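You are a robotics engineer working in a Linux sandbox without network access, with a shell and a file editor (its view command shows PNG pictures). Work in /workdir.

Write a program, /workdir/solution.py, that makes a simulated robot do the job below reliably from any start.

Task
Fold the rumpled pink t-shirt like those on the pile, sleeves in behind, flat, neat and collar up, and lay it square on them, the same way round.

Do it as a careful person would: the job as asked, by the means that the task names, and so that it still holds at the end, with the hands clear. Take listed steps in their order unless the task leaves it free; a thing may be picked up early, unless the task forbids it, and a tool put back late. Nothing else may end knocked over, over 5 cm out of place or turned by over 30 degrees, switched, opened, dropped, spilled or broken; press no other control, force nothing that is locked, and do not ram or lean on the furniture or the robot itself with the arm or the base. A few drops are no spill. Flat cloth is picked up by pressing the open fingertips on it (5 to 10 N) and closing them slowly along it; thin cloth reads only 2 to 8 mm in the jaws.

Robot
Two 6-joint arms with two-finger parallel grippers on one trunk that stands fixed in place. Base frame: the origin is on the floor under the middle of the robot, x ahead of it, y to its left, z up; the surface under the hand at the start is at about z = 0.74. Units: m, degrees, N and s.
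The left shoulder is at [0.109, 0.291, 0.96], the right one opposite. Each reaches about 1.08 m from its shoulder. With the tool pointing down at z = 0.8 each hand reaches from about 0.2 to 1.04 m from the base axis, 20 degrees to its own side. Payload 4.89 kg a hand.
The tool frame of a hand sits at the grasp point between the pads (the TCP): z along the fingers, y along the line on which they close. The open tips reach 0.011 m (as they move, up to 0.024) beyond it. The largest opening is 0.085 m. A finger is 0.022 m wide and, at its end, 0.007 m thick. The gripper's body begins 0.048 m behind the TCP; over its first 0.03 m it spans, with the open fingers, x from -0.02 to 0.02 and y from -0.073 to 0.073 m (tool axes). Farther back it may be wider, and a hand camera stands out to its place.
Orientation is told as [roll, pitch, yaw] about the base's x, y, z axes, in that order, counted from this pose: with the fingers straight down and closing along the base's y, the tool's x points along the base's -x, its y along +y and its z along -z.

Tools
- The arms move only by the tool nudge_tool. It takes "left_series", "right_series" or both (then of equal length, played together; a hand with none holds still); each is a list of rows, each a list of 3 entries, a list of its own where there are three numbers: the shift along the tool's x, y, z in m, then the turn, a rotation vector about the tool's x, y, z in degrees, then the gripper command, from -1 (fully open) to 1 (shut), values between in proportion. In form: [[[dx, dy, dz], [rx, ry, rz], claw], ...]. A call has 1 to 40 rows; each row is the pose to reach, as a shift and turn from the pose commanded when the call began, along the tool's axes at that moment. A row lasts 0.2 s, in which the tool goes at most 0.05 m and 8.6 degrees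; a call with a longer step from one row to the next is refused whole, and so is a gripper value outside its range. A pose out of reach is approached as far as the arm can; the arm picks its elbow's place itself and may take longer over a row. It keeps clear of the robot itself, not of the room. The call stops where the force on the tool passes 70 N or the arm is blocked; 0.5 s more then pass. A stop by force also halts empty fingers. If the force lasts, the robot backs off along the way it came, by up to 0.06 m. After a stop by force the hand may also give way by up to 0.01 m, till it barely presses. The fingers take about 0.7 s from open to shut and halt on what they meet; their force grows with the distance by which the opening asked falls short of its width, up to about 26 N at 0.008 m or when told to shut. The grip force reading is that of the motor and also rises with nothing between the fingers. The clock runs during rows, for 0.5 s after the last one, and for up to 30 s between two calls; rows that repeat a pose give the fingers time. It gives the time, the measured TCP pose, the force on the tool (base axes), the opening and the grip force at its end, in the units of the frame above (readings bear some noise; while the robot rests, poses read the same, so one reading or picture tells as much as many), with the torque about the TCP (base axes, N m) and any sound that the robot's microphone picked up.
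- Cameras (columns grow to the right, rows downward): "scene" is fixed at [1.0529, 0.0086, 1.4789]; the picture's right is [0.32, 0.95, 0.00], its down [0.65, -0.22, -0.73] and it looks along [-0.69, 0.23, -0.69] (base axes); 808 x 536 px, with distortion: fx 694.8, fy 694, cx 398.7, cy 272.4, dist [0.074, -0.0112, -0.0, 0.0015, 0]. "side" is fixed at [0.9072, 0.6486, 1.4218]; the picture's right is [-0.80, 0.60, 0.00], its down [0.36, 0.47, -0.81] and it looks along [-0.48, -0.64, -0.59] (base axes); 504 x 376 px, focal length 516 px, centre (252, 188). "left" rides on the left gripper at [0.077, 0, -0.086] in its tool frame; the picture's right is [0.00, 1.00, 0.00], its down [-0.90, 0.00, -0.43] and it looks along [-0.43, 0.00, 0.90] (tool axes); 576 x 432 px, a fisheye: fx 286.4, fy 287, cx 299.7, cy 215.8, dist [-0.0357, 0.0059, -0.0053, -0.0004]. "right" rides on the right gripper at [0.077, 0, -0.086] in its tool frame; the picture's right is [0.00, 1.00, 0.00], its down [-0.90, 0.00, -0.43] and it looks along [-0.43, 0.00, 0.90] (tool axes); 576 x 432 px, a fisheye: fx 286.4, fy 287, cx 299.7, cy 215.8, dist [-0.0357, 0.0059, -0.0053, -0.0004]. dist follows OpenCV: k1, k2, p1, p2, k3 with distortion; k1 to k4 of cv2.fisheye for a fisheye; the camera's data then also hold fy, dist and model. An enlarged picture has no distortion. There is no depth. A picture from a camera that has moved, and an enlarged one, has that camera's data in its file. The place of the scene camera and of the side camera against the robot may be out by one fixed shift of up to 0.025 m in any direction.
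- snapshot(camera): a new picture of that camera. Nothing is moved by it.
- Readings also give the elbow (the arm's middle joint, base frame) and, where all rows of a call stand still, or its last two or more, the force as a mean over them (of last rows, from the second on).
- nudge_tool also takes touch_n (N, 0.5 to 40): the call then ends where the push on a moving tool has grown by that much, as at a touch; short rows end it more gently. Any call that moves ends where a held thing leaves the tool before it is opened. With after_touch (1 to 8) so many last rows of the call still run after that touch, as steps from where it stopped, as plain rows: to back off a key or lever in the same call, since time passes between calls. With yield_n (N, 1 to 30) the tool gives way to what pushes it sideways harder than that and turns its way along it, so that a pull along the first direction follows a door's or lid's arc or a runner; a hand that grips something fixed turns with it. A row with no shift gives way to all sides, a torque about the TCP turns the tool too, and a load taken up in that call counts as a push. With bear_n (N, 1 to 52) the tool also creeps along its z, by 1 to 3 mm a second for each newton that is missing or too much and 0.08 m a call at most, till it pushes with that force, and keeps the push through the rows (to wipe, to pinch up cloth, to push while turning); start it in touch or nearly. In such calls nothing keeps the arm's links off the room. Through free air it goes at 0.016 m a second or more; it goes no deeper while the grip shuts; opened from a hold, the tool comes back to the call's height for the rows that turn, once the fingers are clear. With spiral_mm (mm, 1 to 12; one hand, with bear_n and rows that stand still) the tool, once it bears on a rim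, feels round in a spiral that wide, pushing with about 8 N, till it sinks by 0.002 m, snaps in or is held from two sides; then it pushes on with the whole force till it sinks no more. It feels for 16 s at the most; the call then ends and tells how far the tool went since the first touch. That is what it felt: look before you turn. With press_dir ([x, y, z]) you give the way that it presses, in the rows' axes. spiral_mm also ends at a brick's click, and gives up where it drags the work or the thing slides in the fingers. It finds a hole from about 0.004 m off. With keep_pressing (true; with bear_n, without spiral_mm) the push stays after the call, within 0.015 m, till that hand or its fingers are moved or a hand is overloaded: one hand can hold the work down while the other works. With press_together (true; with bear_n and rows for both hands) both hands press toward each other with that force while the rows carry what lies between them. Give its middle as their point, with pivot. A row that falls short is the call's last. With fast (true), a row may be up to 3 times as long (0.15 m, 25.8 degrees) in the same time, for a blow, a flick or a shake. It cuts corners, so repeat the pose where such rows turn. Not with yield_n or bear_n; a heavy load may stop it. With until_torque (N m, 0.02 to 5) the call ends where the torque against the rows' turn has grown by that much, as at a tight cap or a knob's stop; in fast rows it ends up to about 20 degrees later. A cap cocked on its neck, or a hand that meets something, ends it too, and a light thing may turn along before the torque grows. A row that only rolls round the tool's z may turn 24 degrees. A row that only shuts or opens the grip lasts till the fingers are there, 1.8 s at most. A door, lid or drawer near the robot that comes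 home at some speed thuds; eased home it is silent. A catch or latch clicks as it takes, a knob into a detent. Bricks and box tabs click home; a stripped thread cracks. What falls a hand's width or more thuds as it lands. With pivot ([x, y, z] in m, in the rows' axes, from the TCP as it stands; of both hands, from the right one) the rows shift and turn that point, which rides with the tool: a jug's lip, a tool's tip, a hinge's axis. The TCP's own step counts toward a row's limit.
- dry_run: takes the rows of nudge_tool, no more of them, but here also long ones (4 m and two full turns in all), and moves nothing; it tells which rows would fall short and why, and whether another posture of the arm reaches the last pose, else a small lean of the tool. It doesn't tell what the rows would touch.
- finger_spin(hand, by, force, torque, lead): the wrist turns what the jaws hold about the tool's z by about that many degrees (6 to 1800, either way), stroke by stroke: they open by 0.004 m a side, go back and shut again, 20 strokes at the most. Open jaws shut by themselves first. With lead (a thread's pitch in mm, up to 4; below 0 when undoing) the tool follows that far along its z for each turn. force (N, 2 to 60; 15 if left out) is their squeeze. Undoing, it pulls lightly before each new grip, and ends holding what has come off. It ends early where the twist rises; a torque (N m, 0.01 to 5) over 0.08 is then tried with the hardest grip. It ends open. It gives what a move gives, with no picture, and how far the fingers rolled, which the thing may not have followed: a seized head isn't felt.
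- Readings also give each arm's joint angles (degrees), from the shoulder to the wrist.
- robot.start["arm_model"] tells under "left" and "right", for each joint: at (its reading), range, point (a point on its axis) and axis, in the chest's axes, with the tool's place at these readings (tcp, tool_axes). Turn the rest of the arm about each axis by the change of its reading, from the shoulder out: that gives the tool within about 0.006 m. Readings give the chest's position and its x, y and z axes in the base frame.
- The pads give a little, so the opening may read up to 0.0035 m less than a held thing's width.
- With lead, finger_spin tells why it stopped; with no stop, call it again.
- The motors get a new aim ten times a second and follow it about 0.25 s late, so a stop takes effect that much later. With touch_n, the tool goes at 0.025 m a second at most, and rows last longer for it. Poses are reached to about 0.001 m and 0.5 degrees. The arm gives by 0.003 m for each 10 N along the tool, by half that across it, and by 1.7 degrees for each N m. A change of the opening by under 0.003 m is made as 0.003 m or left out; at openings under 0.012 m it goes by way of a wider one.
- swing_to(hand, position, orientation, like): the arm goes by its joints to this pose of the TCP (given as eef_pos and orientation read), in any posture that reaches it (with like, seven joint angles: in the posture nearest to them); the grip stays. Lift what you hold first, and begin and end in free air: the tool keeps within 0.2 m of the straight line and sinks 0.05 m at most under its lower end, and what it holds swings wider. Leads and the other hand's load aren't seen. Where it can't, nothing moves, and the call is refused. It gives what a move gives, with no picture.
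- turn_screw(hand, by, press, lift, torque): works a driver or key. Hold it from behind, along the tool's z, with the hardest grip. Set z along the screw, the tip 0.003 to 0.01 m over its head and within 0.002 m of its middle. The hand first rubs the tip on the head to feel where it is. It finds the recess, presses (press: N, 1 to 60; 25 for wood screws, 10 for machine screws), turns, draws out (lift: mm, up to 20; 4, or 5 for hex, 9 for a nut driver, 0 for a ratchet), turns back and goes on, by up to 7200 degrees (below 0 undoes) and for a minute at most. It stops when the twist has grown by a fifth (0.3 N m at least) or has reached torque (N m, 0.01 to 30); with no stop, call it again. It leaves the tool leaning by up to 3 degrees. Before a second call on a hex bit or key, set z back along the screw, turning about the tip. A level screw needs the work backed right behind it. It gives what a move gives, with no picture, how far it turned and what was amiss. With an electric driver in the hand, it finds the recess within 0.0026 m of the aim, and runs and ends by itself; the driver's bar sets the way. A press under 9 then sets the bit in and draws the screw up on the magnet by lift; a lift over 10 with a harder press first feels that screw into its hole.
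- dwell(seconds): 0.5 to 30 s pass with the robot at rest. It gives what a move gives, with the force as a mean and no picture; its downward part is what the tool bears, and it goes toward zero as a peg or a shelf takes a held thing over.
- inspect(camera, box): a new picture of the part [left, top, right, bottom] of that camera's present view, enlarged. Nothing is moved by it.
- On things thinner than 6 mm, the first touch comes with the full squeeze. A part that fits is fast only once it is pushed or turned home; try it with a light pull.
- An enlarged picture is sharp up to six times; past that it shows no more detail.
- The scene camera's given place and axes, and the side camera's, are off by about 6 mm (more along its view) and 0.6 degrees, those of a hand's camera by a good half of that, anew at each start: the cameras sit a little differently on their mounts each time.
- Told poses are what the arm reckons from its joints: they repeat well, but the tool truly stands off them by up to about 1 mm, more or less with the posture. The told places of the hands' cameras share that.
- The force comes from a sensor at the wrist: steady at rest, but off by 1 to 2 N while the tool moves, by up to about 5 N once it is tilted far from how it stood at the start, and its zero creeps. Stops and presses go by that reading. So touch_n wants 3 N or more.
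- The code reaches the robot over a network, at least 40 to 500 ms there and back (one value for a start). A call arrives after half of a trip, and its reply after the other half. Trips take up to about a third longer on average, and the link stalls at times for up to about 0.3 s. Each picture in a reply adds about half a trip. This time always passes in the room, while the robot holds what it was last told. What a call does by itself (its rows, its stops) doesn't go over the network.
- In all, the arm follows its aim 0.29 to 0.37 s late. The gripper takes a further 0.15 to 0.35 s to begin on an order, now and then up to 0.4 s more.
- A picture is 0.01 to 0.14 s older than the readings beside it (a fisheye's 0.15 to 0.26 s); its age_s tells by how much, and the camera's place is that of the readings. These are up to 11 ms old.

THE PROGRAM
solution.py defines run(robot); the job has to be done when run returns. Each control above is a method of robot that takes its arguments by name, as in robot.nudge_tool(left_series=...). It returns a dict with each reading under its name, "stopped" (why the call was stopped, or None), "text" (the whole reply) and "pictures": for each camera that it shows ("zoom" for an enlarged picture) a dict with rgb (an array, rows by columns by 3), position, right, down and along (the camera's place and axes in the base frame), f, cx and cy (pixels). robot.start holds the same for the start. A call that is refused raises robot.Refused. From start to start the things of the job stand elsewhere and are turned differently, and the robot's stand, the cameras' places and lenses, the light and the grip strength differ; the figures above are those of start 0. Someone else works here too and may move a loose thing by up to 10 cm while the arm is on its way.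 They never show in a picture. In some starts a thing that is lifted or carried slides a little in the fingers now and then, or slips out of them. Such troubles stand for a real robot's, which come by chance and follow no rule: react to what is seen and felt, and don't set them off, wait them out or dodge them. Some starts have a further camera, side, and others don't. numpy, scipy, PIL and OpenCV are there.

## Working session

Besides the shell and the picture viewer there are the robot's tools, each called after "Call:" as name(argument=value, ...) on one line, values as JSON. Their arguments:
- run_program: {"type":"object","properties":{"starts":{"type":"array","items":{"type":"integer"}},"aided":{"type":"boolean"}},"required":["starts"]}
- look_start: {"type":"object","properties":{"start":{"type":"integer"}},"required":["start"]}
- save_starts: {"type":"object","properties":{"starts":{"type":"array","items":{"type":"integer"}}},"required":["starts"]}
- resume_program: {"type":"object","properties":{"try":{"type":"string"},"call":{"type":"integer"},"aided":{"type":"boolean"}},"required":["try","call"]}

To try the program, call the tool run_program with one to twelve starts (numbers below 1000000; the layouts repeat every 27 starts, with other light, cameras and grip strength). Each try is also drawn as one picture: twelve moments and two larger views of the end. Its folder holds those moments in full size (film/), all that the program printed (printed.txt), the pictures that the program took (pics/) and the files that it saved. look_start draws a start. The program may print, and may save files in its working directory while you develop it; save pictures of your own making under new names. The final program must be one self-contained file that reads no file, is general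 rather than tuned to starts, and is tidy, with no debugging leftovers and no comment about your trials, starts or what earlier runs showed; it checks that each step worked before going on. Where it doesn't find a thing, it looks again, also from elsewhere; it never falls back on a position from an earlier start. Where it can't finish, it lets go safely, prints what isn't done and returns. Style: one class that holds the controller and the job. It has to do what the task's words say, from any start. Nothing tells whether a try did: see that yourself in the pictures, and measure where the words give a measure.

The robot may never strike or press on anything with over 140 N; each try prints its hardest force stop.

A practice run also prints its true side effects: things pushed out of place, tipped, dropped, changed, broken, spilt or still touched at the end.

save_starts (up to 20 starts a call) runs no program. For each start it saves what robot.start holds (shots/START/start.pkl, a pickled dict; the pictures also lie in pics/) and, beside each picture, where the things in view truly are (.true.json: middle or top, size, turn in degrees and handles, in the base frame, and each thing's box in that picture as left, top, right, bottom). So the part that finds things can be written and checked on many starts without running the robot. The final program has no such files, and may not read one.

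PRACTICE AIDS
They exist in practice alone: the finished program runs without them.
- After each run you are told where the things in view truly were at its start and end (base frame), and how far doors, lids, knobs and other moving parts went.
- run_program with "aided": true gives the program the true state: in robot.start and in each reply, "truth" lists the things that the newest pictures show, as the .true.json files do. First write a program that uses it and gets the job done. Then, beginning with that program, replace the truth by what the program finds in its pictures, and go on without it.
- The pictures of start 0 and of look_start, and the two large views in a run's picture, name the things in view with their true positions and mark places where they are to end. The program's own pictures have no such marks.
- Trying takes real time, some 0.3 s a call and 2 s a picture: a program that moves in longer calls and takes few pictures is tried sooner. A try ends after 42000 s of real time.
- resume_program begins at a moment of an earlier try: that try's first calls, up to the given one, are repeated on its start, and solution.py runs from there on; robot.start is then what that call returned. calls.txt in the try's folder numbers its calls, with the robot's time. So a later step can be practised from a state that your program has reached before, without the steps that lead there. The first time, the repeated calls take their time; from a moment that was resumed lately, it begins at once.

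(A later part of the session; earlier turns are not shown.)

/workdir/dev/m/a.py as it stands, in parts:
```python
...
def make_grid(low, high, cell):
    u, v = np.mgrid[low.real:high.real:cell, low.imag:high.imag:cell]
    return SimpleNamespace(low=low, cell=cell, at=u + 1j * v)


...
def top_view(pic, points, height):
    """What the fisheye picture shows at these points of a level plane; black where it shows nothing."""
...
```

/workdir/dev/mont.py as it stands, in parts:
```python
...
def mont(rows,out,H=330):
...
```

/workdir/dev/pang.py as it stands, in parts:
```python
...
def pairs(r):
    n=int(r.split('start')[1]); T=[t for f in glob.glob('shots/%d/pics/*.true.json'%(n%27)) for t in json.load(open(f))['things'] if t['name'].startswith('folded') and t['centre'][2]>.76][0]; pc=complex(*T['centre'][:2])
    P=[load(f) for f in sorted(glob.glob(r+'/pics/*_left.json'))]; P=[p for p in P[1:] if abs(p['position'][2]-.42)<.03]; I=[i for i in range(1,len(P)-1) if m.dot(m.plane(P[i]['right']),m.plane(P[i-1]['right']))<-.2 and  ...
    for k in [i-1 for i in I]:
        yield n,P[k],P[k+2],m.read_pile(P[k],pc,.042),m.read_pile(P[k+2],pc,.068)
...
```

Call:
run_program(starts=[246082,765304,323448,384635,678348,149483,84702,786680,890807,688150,309243,695020], aided=false)

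```text
start 246082: the program ran to its end; ended at 233 s after 98 calls; force stops 0; side effects: none; picture: runs/028_start246082/film.png
truly, at the start (base frame, m): pink t-shirt middle [0.657, -0.172, 0.77], its own corners (two of the hem, then the upper outer ends) [[0.621, -0.172, 0.741], [0.611, -0.114, 0.742], [0.605, -0.155, 0.763], [0.69, -0.16, 0.741]], the middle of its top edge [0.668, -0.101, 0.743], 21% lying open; folded pink t-shirt middle [0.67, 0.177, 0.771], turned -92.0 degrees; folded pink t-shirt middle [0.668, 0.166, 0.75], turned -94.0 degrees; star pane middle [0.847, 0.197, 0.798], turned 90.0 degrees; house pane middle [0.847, 0.313, 0.798], turned 90.0 degrees; moon pane middle [0.933, 0.197, 0.798], turned 90.0 degrees; pane rack middle [0.89, 0.255, 0.751], turned 90.0 degrees
truly, at the end (base frame, m): pink t-shirt middle [0.663, 0.176, 0.797], its own corners (two of the hem, then the upper outer ends) [[0.755, 0.183, 0.793], [0.747, 0.149, 0.787], [0.703, 0.212, 0.808], [0.676, 0.19, 0.794]], the middle of its top edge [0.777, 0.19, 0.783], 26% lying open; folded pink t-shirt middle [0.67, 0.177, 0.771], turned -92.0 degrees; folded pink t-shirt middle [0.668, 0.166, 0.75], turned -94.0 degrees; star pane middle [0.847, 0.197, 0.798], turned 90.0 degrees; house pane middle [0.847, 0.313, 0.798], turned 90.0 degrees; moon pane middle [0.933, 0.197, 0.798], turned 90.0 degrees; pane rack middle [0.89, 0.255, 0.751], turned 90.0 degrees; tree pane middle [0.933, 0.313, 0.798], turned 90.0 degrees
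The shirt lies folded on the pile.

start 765304: the program ran to its end; ended at 553 s after 231 calls; force stops 0; side effects: none; picture: runs/028_start765304/film.png
truly, at the start (base frame, m): pink t-shirt middle [0.638, 0.015, 0.77], its own corners (two of the hem, then the upper outer ends) [[0.632, 0.051, 0.741], [0.687, 0.072, 0.742], [0.645, 0.07, 0.763], [0.655, -0.014, 0.741]], the middle of its top edge [0.71, 0.017, 0.743], 21% lying open; folded pink t-shirt middle [0.817, 0.256, 0.771], turned -130.0 degrees; folded pink t-shirt middle [0.815, 0.251, 0.75], turned -132.0 degrees; star pane middle [1.021, 0.177, 0.798], turned 45.0 degrees
truly, at the end (base frame, m): pink t-shirt middle [0.805, 0.258, 0.792], its own corners (two of the hem, then the upper outer ends) [[0.894, 0.219, 0.791], [0.847, 0.165, 0.786], [0.853, 0.268, 0.796], [0.838, 0.221, 0.786]], the middle of its top edge [0.895, 0.176, 0.783], 29% lying open; folded pink t-shirt middle [0.817, 0.256, 0.771], turned -130.0 degrees; folded pink t-shirt middle [0.815, 0.251, 0.75], turned -132.0 degrees; star pane middle [1.021, 0.177, 0.798], turned 45.0 degrees; moon pane middle [1.082, 0.116, 0.798], turned 45.0 degrees; house pane middle [1.103, 0.259, 0.798], turned 45.0 degrees; pane rack middle [1.092, 0.188, 0.751], turned 45.0 degrees; tree pane middle [1.164, 0.198, 0.798], turned 45.0 degrees
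Starting again, as the shirt does not lie square on the pile
The shirt lies folded on the pile.

start 323448: the program ran to its end; ended at 372 s after 167 calls; force stops 0; side effects: none; picture: runs/028_start323448/film.png
truly, at the start (base frame, m): pink t-shirt middle [0.709, 0.122, 0.77], its own corners (two of the hem, then the upper outer ends) [[0.674, 0.129, 0.741], [0.675, 0.188, 0.742], [0.661, 0.148, 0.763], [0.743, 0.127, 0.741]], the middle of its top edge [0.734, 0.189, 0.743], 21% lying open; folded pink t-shirt middle [0.742, 0.463, 0.771], turned -95.0 degrees; folded pink t-shirt middle [0.74, 0.45, 0.75], turned -97.0 degrees; star pane middle [0.947, 0.547, 0.798], turned 90.0 degrees
truly, at the end (base frame, m): pink t-shirt middle [0.732, 0.455, 0.795], its own corners (two of the hem, then the upper outer ends) [[0.839, 0.499, 0.801], [0.83, 0.405, 0.792], [0.771, 0.398, 0.796], [0.758, 0.418, 0.794]], the middle of its top edge [0.833, 0.449, 0.795], 25% lying open; folded pink t-shirt middle [0.742, 0.463, 0.771], turned -95.0 degrees; folded pink t-shirt middle [0.74, 0.45, 0.75], turned -97.0 degrees; star pane middle [0.947, 0.547, 0.798], turned 90.0 degrees; moon pane middle [1.033, 0.547, 0.798], turned 90.0 degrees; house pane middle [0.947, 0.663, 0.798], turned 90.0 degrees; pane rack middle [0.99, 0.605, 0.751], turned 90.0 degrees
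Spreading again, as the shirt slipped out of a hand
The shirt lies folded on the pile.

start 384635: the program ran to its end; ended at 294 s after 134 calls; force stops 0; side effects: none; picture: runs/028_start384635/film.png
truly, at the start (base frame, m): pink t-shirt middle [0.605, 0.137, 0.77], its own corners (two of the hem, then the upper outer ends) [[0.575, 0.158, 0.741], [0.601, 0.211, 0.742], [0.572, 0.181, 0.763], [0.638, 0.128, 0.741]], the middle of its top edge [0.655, 0.188, 0.743], 21% lying open; folded pink t-shirt middle [0.632, 0.52, 0.771], turned -94.0 degrees; folded pink t-shirt middle [0.63, 0.509, 0.75], turned -96.0 degrees; star pane middle [0.797, 0.547, 0.798], turned 90.0 degrees; house pane middle [0.797, 0.663, 0.798], turned 90.0 degrees
truly, at the end (base frame, m): pink t-shirt middle [0.634, 0.516, 0.793], its own corners (two of the hem, then the upper outer ends) [[0.731, 0.564, 0.788], [0.714, 0.481, 0.788], [0.674, 0.532, 0.795], [0.666, 0.483, 0.791]], the middle of its top edge [0.75, 0.503, 0.776], 29% lying open; folded pink t-shirt middle [0.632, 0.52, 0.771], turned -94.0 degrees; star pane middle [0.797, 0.547, 0.798], turned 90.0 degrees; folded pink t-shirt middle [0.63, 0.509, 0.75], turned -96.0 degrees; house pane middle [0.797, 0.663, 0.798], turned 90.0 degrees; moon pane middle [0.883, 0.547, 0.798], turned 90.0 degrees; pane rack middle [0.84, 0.605, 0.751], turned 90.0 degrees; tree pane middle [0.883, 0.663, 0.798], turned 90.0 degrees
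The shirt lies folded on the pile.

start 678348: the program ran to its end; ended at 308 s after 133 calls; force stops 0; side effects: none; picture: runs/028_start678348/film.png
truly, at the start (base frame, m): pink t-shirt middle [0.562, 0.148, 0.77], its own corners (two of the hem, then the upper outer ends) [[0.533, 0.171, 0.741], [0.562, 0.222, 0.742], [0.531, 0.193, 0.763], [0.594, 0.137, 0.741]], the middle of its top edge [0.615, 0.196, 0.742], 21% lying open; folded pink t-shirt middle [0.6, 0.517, 0.771], turned -88.0 degrees; folded pink t-shirt middle [0.599, 0.509, 0.75], turned -91.0 degrees; star pane middle [0.797, 0.547, 0.798], turned 90.0 degrees; house pane middle [0.797, 0.663, 0.798], turned 90.0 degrees; moon pane middle [0.883, 0.547, 0.798], turned 90.0 degrees; pane rack middle [0.84, 0.605, 0.751], turned 90.0 degrees; tree pane middle [0.883, 0.663, 0.798], turned 90.0 degrees; leaflet middle [0.546, 0.87, 0.873], turned 90.0 degrees
truly, at the end (base frame, m): pink t-shirt middle [0.589, 0.512, 0.794], its own corners (two of the hem, then the upper outer ends) [[0.683, 0.538, 0.784], [0.679, 0.477, 0.787], [0.629, 0.511, 0.797], [0.593, 0.491, 0.802]], the middle of its top edge [0.705, 0.5, 0.783], 27% lying open; folded pink t-shirt middle [0.6, 0.517, 0.771], turned -88.0 degrees; folded pink t-shirt middle [0.599, 0.509, 0.75], turned -91.0 degrees; star pane middle [0.797, 0.547, 0.798], turned 90.0 degrees; house pane middle [0.797, 0.663, 0.798], turned 90.0 degrees; moon pane middle [0.883, 0.547, 0.798], turned 90.0 degrees; pane rack middle [0.84, 0.605, 0.751], turned 90.0 degrees; tree pane middle [0.883, 0.663, 0.798], turned 90.0 degrees
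The shirt lies folded on the pile.

start 149483: the program ran to its end; ended at 449 s after 209 calls; force stops 0; side effects: none; picture: runs/028_start149483/film.png
truly, at the start (base frame, m): pink t-shirt middle [0.425, -0.154, 0.77], its own corners (two of the hem, then the upper outer ends) [[0.398, -0.129, 0.741], [0.43, -0.08, 0.742], [0.398, -0.106, 0.763], [0.456, -0.168, 0.741]], the middle of its top edge [0.481, -0.11, 0.743], 21% lying open; star pane middle [0.597, 0.247, 0.798], turned 90.0 degrees; moon pane middle [0.683, 0.247, 0.798], turned 90.0 degrees; folded pink t-shirt middle [0.405, 0.195, 0.771], turned -75.0 degrees; folded pink t-shirt middle [0.407, 0.193, 0.75], turned -77.0 degrees; house pane middle [0.597, 0.363, 0.798], turned 90.0 degrees; pane rack middle [0.64, 0.305, 0.751], turned 90.0 degrees; tree pane middle [0.683, 0.363, 0.798], turned 90.0 degrees
truly, at the end (base frame, m): pink t-shirt middle [0.391, 0.198, 0.796], its own corners (two of the hem, then the upper outer ends) [[0.459, 0.26, 0.787], [0.473, 0.13, 0.795], [0.432, 0.264, 0.807], [0.406, 0.23, 0.799]], the middle of its top edge [0.499, 0.25, 0.783], 28% lying open; folded pink t-shirt middle [0.405, 0.195, 0.771], turned -75.0 degrees; folded pink t-shirt middle [0.407, 0.193, 0.75], turned -77.0 degrees; star pane middle [0.597, 0.247, 0.798], turned 90.0 degrees; house pane middle [0.597, 0.363, 0.798], turned 90.0 degrees; moon pane middle [0.683, 0.247, 0.798], turned 90.0 degrees; pane rack middle [0.64, 0.305, 0.751], turned 90.0 degrees; tree pane middle [0.683, 0.363, 0.798], turned 90.0 degrees
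Starting again, as the shirt slipped out of a hand
Starting again, as a side did not fold in
The shirt lies folded on the pile.

start 84702: the program ran to its end; ended at 495 s after 231 calls; force stops 0; side effects: none; picture: runs/028_start84702/film.png
truly, at the start (base frame, m): pink t-shirt middle [0.442, 0.066, 0.77], its own corners (two of the hem, then the upper outer ends) [[0.41, 0.084, 0.741], [0.43, 0.139, 0.742], [0.405, 0.106, 0.763], [0.475, 0.059, 0.741]], the middle of its top edge [0.487, 0.121, 0.743], 21% lying open; folded pink t-shirt middle [0.459, 0.304, 0.771], turned -105.0 degrees; folded pink t-shirt middle [0.455, 0.295, 0.75], turned -107.0 degrees; star pane middle [0.647, 0.397, 0.798], turned 90.0 degrees; moon pane middle [0.733, 0.397, 0.798], turned 90.0 degrees; house pane middle [0.647, 0.513, 0.798], turned 90.0 degrees; pane rack middle [0.69, 0.455, 0.751], turned 90.0 degrees; tree pane middle [0.733, 0.513, 0.798], turned 90.0 degrees
truly, at the end (base frame, m): pink t-shirt middle [0.442, 0.306, 0.796], its own corners (two of the hem, then the upper outer ends) [[0.532, 0.32, 0.786], [0.496, 0.256, 0.783], [0.492, 0.32, 0.799], [0.452, 0.289, 0.796]], the middle of its top edge [0.559, 0.275, 0.783], 28% lying open; folded pink t-shirt middle [0.459, 0.304, 0.771], turned -105.0 degrees; folded pink t-shirt middle [0.455, 0.295, 0.75], turned -107.0 degrees; star pane middle [0.647, 0.397, 0.798], turned 90.0 degrees; moon pane middle [0.733, 0.397, 0.798], turned 90.0 degrees; house pane middle [0.647, 0.513, 0.798], turned 90.0 degrees; pane rack middle [0.69, 0.455, 0.751], turned 90.0 degrees; tree pane middle [0.733, 0.513, 0.798], turned 90.0 degrees
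Starting again, as the shirt does not lie square on the pile
The shirt lies folded on the pile.

start 786680: the program ran to its end; ended at 283 s after 116 calls; force stops 0; side effects: none; picture: runs/028_start786680/film.png
truly, at the start (base frame, m): pink t-shirt middle [0.604, 0.138, 0.77], its own corners (two of the hem, then the upper outer ends) [[0.568, 0.135, 0.741], [0.552, 0.191, 0.742], [0.55, 0.15, 0.763], [0.635, 0.152, 0.741]], the middle of its top edge [0.608, 0.21, 0.742], 21% lying open; folded pink t-shirt middle [0.62, 0.515, 0.771], turned -88.0 degrees; folded pink t-shirt middle [0.619, 0.508, 0.75], turned -90.0 degrees; star pane middle [0.797, 0.547, 0.798], turned 90.0 degrees
truly, at the end (base frame, m): pink t-shirt middle [0.614, 0.517, 0.795], its own corners (two of the hem, then the upper outer ends) [[0.7, 0.551, 0.801], [0.705, 0.501, 0.787], [0.66, 0.547, 0.804], [0.636, 0.481, 0.797]], the middle of its top edge [0.73, 0.517, 0.783], 27% lying open; folded pink t-shirt middle [0.62, 0.515, 0.771], turned -88.0 degrees; star pane middle [0.797, 0.547, 0.798], turned 90.0 degrees; folded pink t-shirt middle [0.619, 0.508, 0.75], turned -90.0 degrees; house pane middle [0.797, 0.663, 0.798], turned 90.0 degrees; moon pane middle [0.883, 0.547, 0.798], turned 90.0 degrees; pane rack middle [0.84, 0.605, 0.751], turned 90.0 degrees; tree pane middle [0.883, 0.663, 0.798], turned 90.0 degrees
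The shirt lies folded on the pile.

start 890807: the program ran to its end; ended at 298 s after 135 calls; force stops 0; side effects: none; picture: runs/028_start890807/film.png
truly, at the start (base frame, m): pink t-shirt middle [0.652, 0.118, 0.77], its own corners (two of the hem, then the upper outer ends) [[0.624, 0.142, 0.741], [0.654, 0.192, 0.742], [0.623, 0.164, 0.763], [0.684, 0.105, 0.741]], the middle of its top edge [0.706, 0.165, 0.743], 21% lying open; folded pink t-shirt middle [0.66, 0.525, 0.771], turned -91.0 degrees; folded pink t-shirt middle [0.659, 0.515, 0.75], turned -94.0 degrees; star pane middle [0.847, 0.547, 0.798], turned 90.0 degrees
truly, at the end (base frame, m): pink t-shirt middle [0.654, 0.526, 0.795], its own corners (two of the hem, then the upper outer ends) [[0.731, 0.537, 0.783], [0.71, 0.485, 0.792], [0.722, 0.563, 0.795], [0.679, 0.512, 0.786]], the middle of its top edge [0.779, 0.526, 0.778], 29% lying open; folded pink t-shirt middle [0.66, 0.525, 0.771], turned -91.0 degrees; folded pink t-shirt middle [0.659, 0.515, 0.75], turned -94.0 degrees; star pane middle [0.847, 0.547, 0.798], turned 90.0 degrees; house pane middle [0.847, 0.663, 0.798], turned 90.0 degrees; moon pane middle [0.933, 0.547, 0.798], turned 90.0 degrees; pane rack middle [0.89, 0.605, 0.751], turned 90.0 degrees; tree pane middle [0.933, 0.663, 0.798], turned 90.0 degrees
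The shirt lies folded on the pile.

start 688150: the program ran to its end; ended at 249 s after 115 calls; force stops 0; side effects: none; picture: runs/028_start688150/film.png
truly, at the start (base frame, m): pink t-shirt middle [0.712, 0.228, 0.77], its own corners (two of the hem, then the upper outer ends) [[0.676, 0.232, 0.741], [0.672, 0.291, 0.742], [0.662, 0.25, 0.763], [0.746, 0.236, 0.741]], the middle of its top edge [0.731, 0.298, 0.743], 21% lying open; folded pink t-shirt middle [0.668, 0.578, 0.771], turned -78.0 degrees; folded pink t-shirt middle [0.67, 0.576, 0.75], turned -81.0 degrees; star pane middle [0.847, 0.597, 0.798], turned 90.0 degrees
truly, at the end (base frame, m): pink t-shirt middle [0.653, 0.577, 0.795], its own corners (two of the hem, then the upper outer ends) [[0.741, 0.633, 0.786], [0.771, 0.531, 0.791], [0.69, 0.629, 0.807], [0.666, 0.587, 0.795]], the middle of its top edge [0.761, 0.592, 0.783], 27% lying open; folded pink t-shirt middle [0.668, 0.578, 0.771], turned -78.0 degrees; folded pink t-shirt middle [0.67, 0.576, 0.75], turned -81.0 degrees; star pane middle [0.847, 0.597, 0.798], turned 90.0 degrees; house pane middle [0.847, 0.713, 0.798], turned 90.0 degrees; moon pane middle [0.933, 0.597, 0.798], turned 90.0 degrees; pane rack middle [0.89, 0.655, 0.751], turned 90.0 degrees; tree pane middle [0.933, 0.713, 0.798], turned 90.0 degrees
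The shirt lies folded on the pile.

start 309243: the program ran to its end; ended at 311 s after 134 calls; force stops 0; side effects: none; picture: runs/028_start309243/film.png
truly, at the start (base frame, m): pink t-shirt middle [0.602, 0.146, 0.77], its own corners (two of the hem, then the upper outer ends) [[0.566, 0.144, 0.741], [0.553, 0.201, 0.742], [0.549, 0.16, 0.763], [0.634, 0.159, 0.741]], the middle of its top edge [0.61, 0.218, 0.742], 21% lying open; folded pink t-shirt middle [0.615, 0.458, 0.771], turned -75.0 degrees; folded pink t-shirt middle [0.617, 0.456, 0.75], turned -78.0 degrees; star pane middle [0.797, 0.547, 0.798], turned 90.0 degrees; house pane middle [0.797, 0.663, 0.798], turned 90.0 degrees; moon pane middle [0.883, 0.547, 0.798], turned 90.0 degrees; pane rack middle [0.84, 0.605, 0.751], turned 90.0 degrees; tree pane middle [0.883, 0.663, 0.798], turned 90.0 degrees; leaflet middle [0.546, 0.87, 0.873], turned 90.0 degrees
truly, at the end (base frame, m): pink t-shirt middle [0.611, 0.455, 0.795], its own corners (two of the hem, then the upper outer ends) [[0.696, 0.485, 0.79], [0.705, 0.453, 0.783], [0.636, 0.494, 0.801], [0.637, 0.489, 0.79]], the middle of its top edge [0.724, 0.48, 0.783], 27% lying open; folded pink t-shirt middle [0.615, 0.458, 0.771], turned -75.0 degrees; folded pink t-shirt middle [0.617, 0.456, 0.75], turned -78.0 degrees; star pane middle [0.797, 0.547, 0.798], turned 90.0 degrees; moon pane middle [0.883, 0.547, 0.798], turned 90.0 degrees; house pane middle [0.797, 0.663, 0.798], turned 90.0 degrees; pane rack middle [0.84, 0.605, 0.751], turned 90.0 degrees; tree pane middle [0.883, 0.663, 0.798], turned 90.0 degrees
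The shirt lies folded on the pile.

start 695020: the program ran to its end; ended at 247 s after 116 calls; force stops 0; side effects: none; picture: runs/028_start695020/film.png
truly, at the start (base frame, m): pink t-shirt middle [0.617, 0.163, 0.77], its own corners (two of the hem, then the upper outer ends) [[0.587, 0.183, 0.741], [0.61, 0.237, 0.742], [0.582, 0.206, 0.763], [0.65, 0.155, 0.741]], the middle of its top edge [0.665, 0.217, 0.743], 21% lying open; folded pink t-shirt middle [0.665, 0.411, 0.771], turned -90.0 degrees; folded pink t-shirt middle [0.664, 0.401, 0.75], turned -93.0 degrees; star pane middle [0.847, 0.497, 0.798], turned 90.0 degrees
truly, at the end (base frame, m): pink t-shirt middle [0.665, 0.407, 0.795], its own corners (two of the hem, then the upper outer ends) [[0.749, 0.452, 0.786], [0.745, 0.387, 0.795], [0.733, 0.396, 0.802], [0.686, 0.413, 0.791]], the middle of its top edge [0.782, 0.408, 0.779], 29% lying open; folded pink t-shirt middle [0.665, 0.411, 0.771], turned -90.0 degrees; folded pink t-shirt middle [0.664, 0.401, 0.75], turned -93.0 degrees; star pane middle [0.847, 0.497, 0.798], turned 90.0 degrees; moon pane middle [0.933, 0.497, 0.798], turned 90.0 degrees; house pane middle [0.847, 0.613, 0.798], turned 90.0 degrees; pane rack middle [0.89, 0.555, 0.751], turned 90.0 degrees; tree pane middle [0.933, 0.613, 0.798], turned 90.0 degrees
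The shirt lies folded on the pile.
```

```bash
cd /workdir && python3 dev/fin3.py runs/028_* && python3 dev/pang.py runs/028_*
```

```text
149483 beyond far/left/near/right [7, 7, 3, 8] print shift (13+12j)
246082 beyond far/left/near/right [6, -1, -2, -2] print shift (9-2j)
309243 beyond far/left/near/right [11, -6, -2, 4] print shift (14-4j)
323448 beyond far/left/near/right [-2, 2, -1, -1] print shift (-7-12j)
384635 beyond far/left/near/right [15, 1, -4, 10] print shift (23-11j)
678348 beyond far/left/near/right [4, -6, 6, 8] print shift (5+2j)
688150 beyond far/left/near/right [-6, -2, 5, 1] print shift (-1-2j)
695020 beyond far/left/near/right [12, 2, -4, 4] print shift (20-6j)
765304 beyond far/left/near/right [10, 1, 4, 10] print shift (12+12j)
765304 beyond far/left/near/right [6, -2, 4, 10] print shift (10-6j)
786680 beyond far/left/near/right [4, 2, -1, 2] print shift (6-2j)
84702 beyond far/left/near/right [7, 5, 9, -3] print shift (5-6j)
84702 beyond far/left/near/right [5, -8, 9, 6] print shift (10-6j)
890807 beyond far/left/near/right [10, 0, 4, 7] print shift (22+7j)
028 149483 print n 1475 1376 ecc 0.48 0.44 before vs axis 28.8 turn 4.3 outline turn 6.9
028 246082 print n 1410 1223 ecc 0.47 0.51 before vs axis 31.2 turn 6.8 outline turn 1.2
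028 309243 print n 1337 1321 ecc 0.47 0.43 before vs axis 30.0 turn -1.6 outline turn -3.5
028 323448 print n 1396 1309 ecc 0.47 0.45 before vs axis 30.0 turn 4.2 outline turn 1.6
028 384635 print n 1371 1289 ecc 0.46 0.45 before vs axis 31.3 turn -0.4 outline turn -4.2
028 678348 print n 1255 1182 ecc 0.46 0.42 before vs axis 32.3 turn -5.2 outline turn -5.7
028 688150 print n 1470 1257 ecc 0.47 0.48 before vs axis 31.2 turn -0.0 outline turn 0.9
028 695020 print n 1348 1335 ecc 0.47 0.44 before vs axis 30.2 turn 1.4 outline turn 0.0
028 765304 print n 1414 1499 ecc 0.48 0.19 before vs axis 29.9 turn -83.9 outline turn -6.1
028 765304 print n 1383 1375 ecc 0.48 0.38 before vs axis 31.3 turn -6.8 outline turn -2.2
028 786680 print n 1266 1201 ecc 0.48 0.46 before vs axis 30.8 turn -3.6 outline turn -2.4
028 84702 print n 1270 1195 ecc 0.47 0.48 before vs axis 30.3 turn 10.6 outline turn -0.9
028 84702 print n 1273 1191 ecc 0.48 0.51 before vs axis 31.0 turn 0.8 outline turn -1.3
028 890807 print n 1295 1197 ecc 0.47 0.48 before vs axis 31.2 turn -1.6 outline turn 0.0
```

View /workdir/pics/a.png

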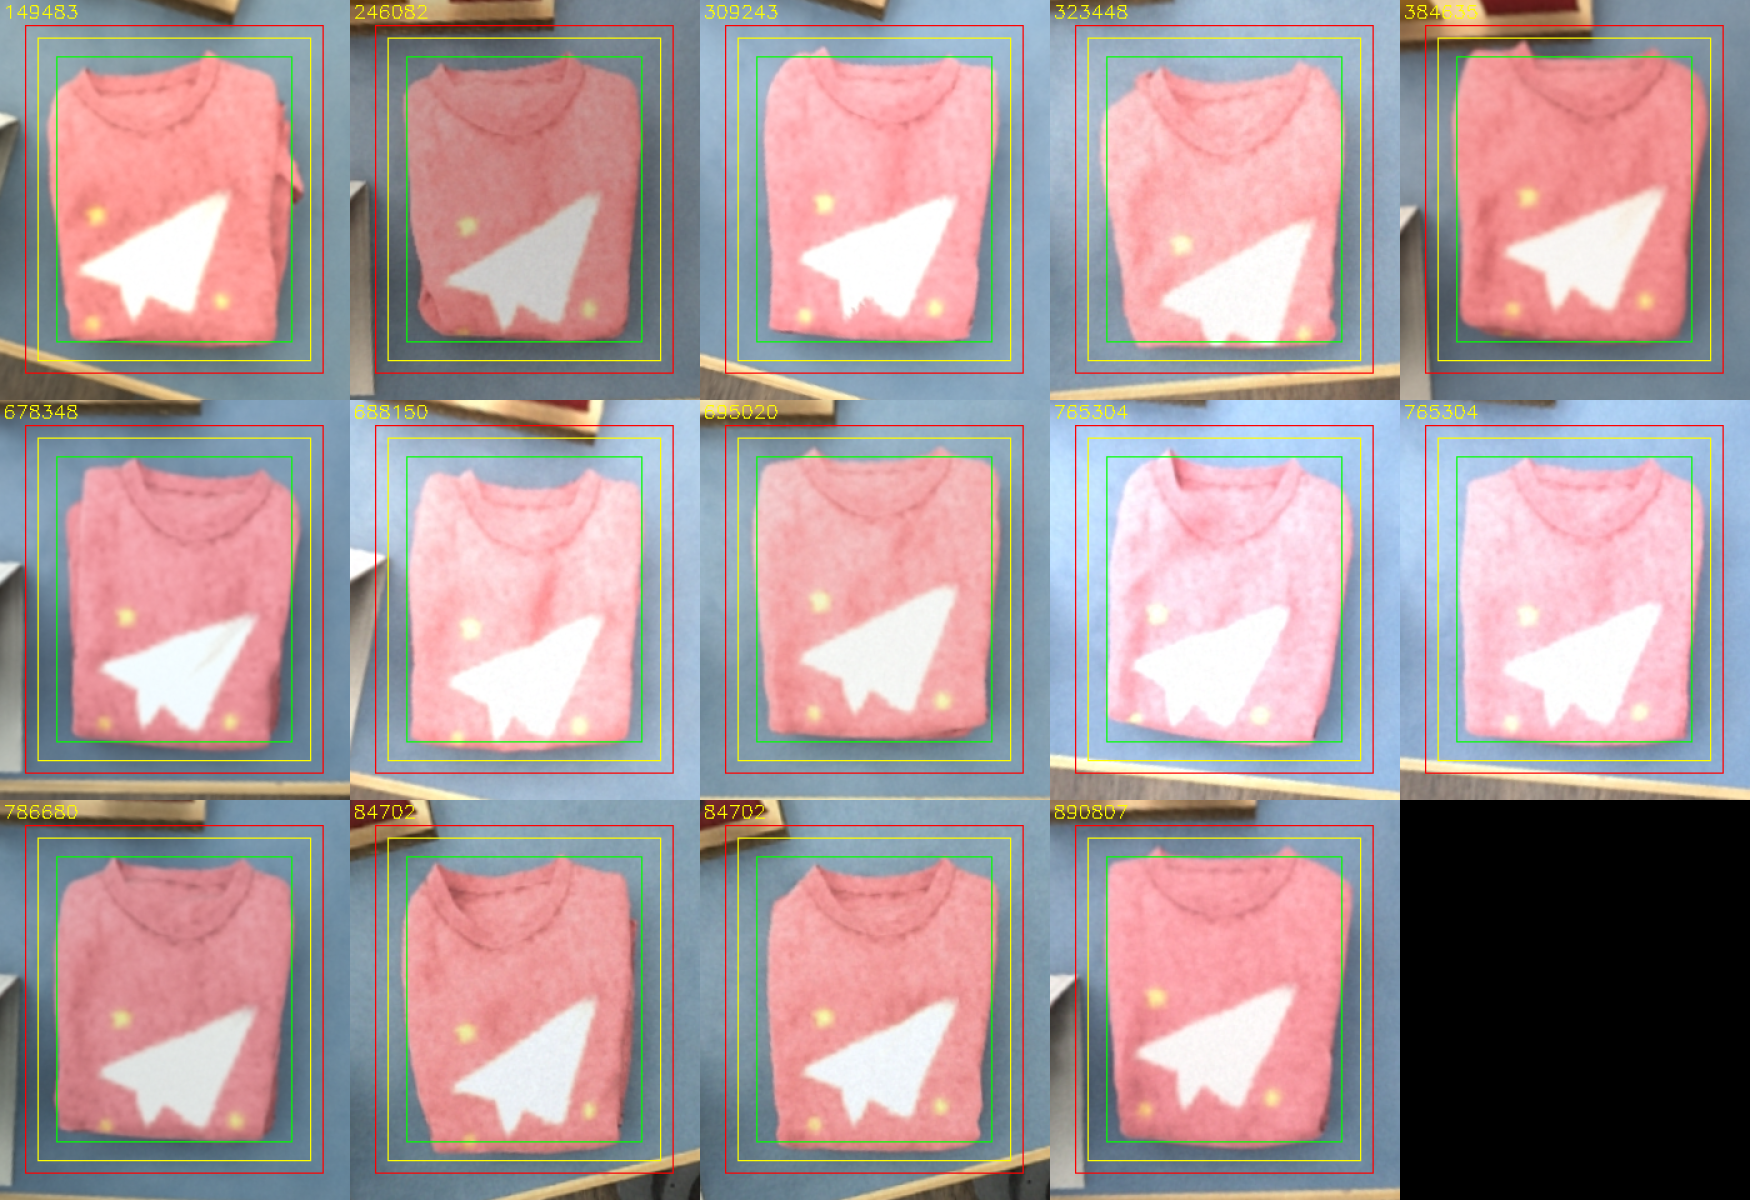

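```bash
cd /workdir && cat > /tmp/v.py <<'E'
import sys; sys.path.insert(0,'/workdir/dev')
from pang import *
ims=[]
for r in ('runs/028_start149483','runs/028_start765304'):
    for n,p,q,b,a in pairs(r):
        g=m.make_grid(-.15-.14j,.15+.14j,.0005); W=lambda z:b.middle+b.axis*z
        im=m.top_view(q,W(g.at+.004),.055).copy()
        px=lambda z:(int(((z-b.middle)/b.axis).imag*2000+280),int((((z-b.middle)/b.axis).real-.004)*2000+300))
        if n==765304:
            for z in a.print: cv2.circle(im,px(z),1,(0,0,255),-1)
        for k in range(-14,15): cv2.line(im,(280+20*k,0),(280+20*k,8),(0,0,0))
        ims.append(im[::-1,::-1,::-1].copy())
mont([ims],'/workdir/pics/a.png',600)
E
python3 /tmp/v.py; ls runs/028_start149483/film
```

```text
00_0s.png
01_29s.png
02_46s.png
03_71s.png
04_97s.png
05_125s.png
06_152s.png
07_191s.png
08_241s.png
09_305s.png
10_362s.png
11_449s.png
```

View /workdir/pics/a.png

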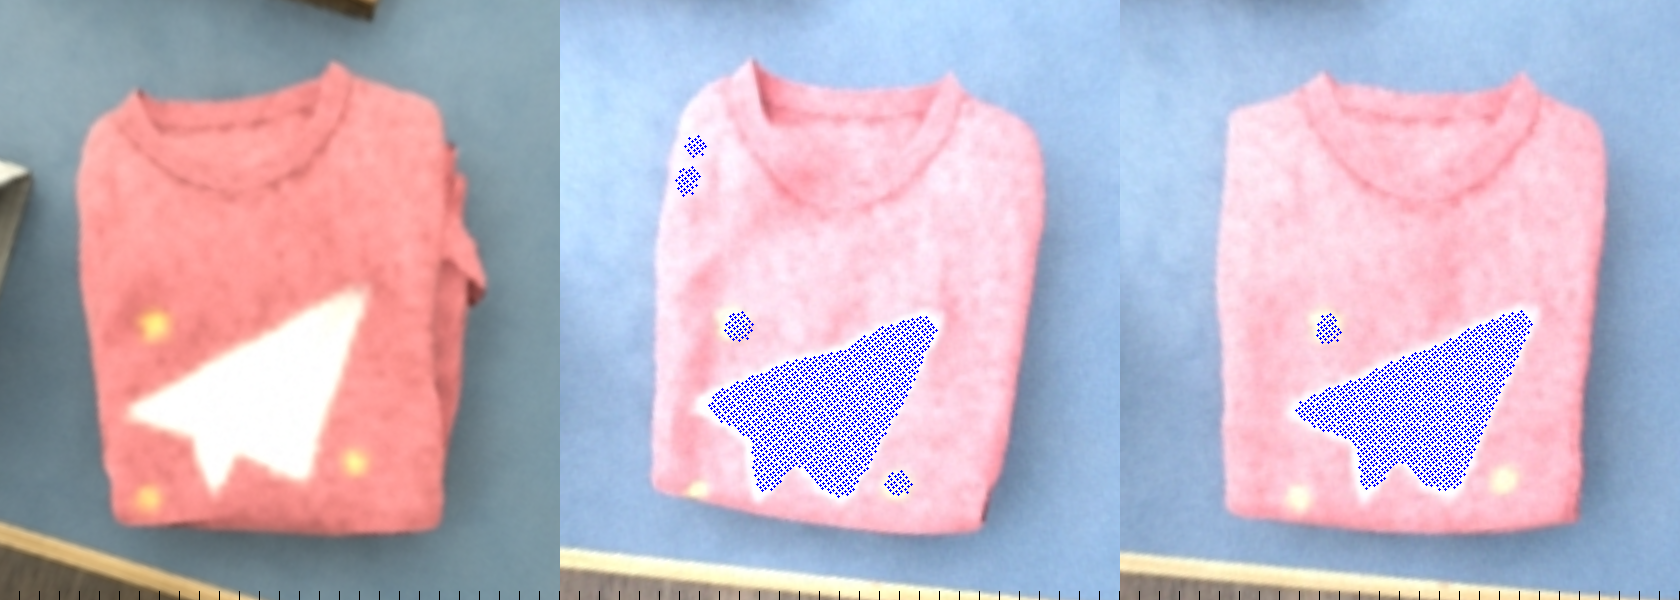

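View /workdir/runs/028_start149483/film.png

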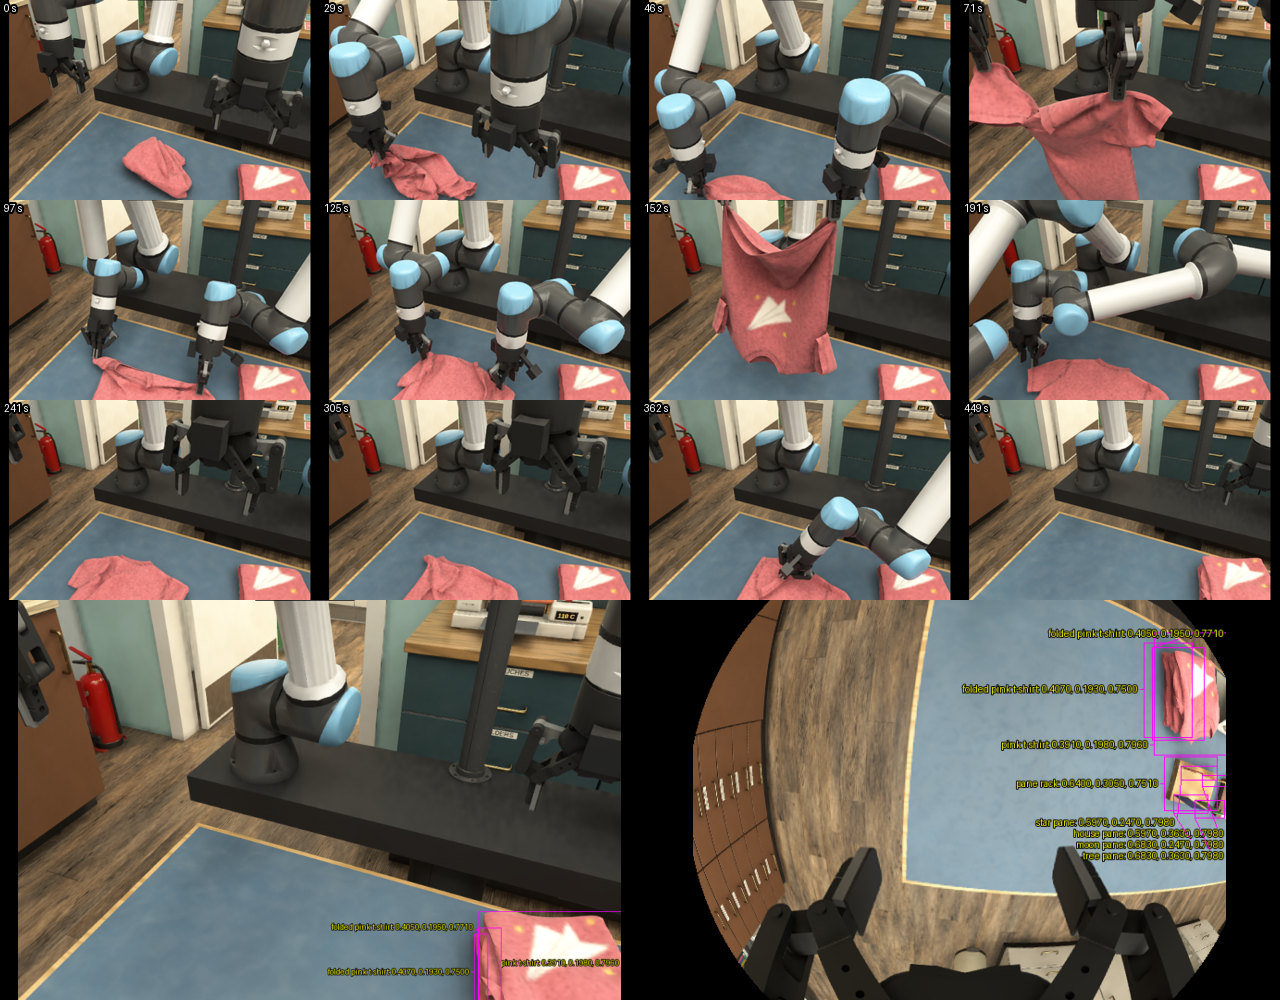

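```bash
cd /workdir && cat dev/seq2.py; ls runs/028_start149483/pics/*.png | sed 's/.*\///' | tr '\n' ' '
```

```text
import sys,glob,numpy as np,cv2; sys.path.insert(0,'/workdir/dev'); from mont import mont; from stages import m; from pr import load
r=sys.argv[1]; c=complex(sys.argv[2]); ims=[]
g=m.make_grid(c-.28-.2j,c+.3+.5j,.001)
for n in sys.argv[3:]:
    im=m.top_view(load(glob.glob(r+'/pics/%03d_*.json'%int(n))[0]),g.at,.01)[::-1,::-1,::-1].copy(); cv2.putText(im,n,(2,24),0,.9,(0,255,255),2); ims.append(im)
mont([ims[i:i+3] for i in range(0,len(ims),3)],'/workdir/pics/a.png',470)
000_left.png 000_right.png 000_scene.png 000_side.png 002_left.png 003_right.png 015_left.png 016_right.png 022_left.png 028_right.png 039_left.png 040_right.png 051_left.png 052_right.png 063_left.png 064_right.png 075_left.png 076_right.png 087_left.png 088_right.png 098_left.png 099_right.png 109_left.png 110_right.png 117_left.png 118_right.png 128_left.png 129_right.png 139_left.png 140_right.png 149_left.png 150_right.png 157_right.png 161_left.png 162_right.png 165_left.png 166_right.png 176_left.png 177_right.png 186_left.png 187_right.png 196_left.png 197_right.png 204_right.png 208_left.png 209_right.png 215_left.png 219_left.png 220_right.png 226_left.png 228_left.png 234_left.png 235_right.png 244_right.png 249_left.png 
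```

```bash
cd /workdir && python3 dev/seq2.py runs/028_start149483 0.48-0.22j 109 117 149 157 161 196 208 219 234
```

```text
(no output)
```

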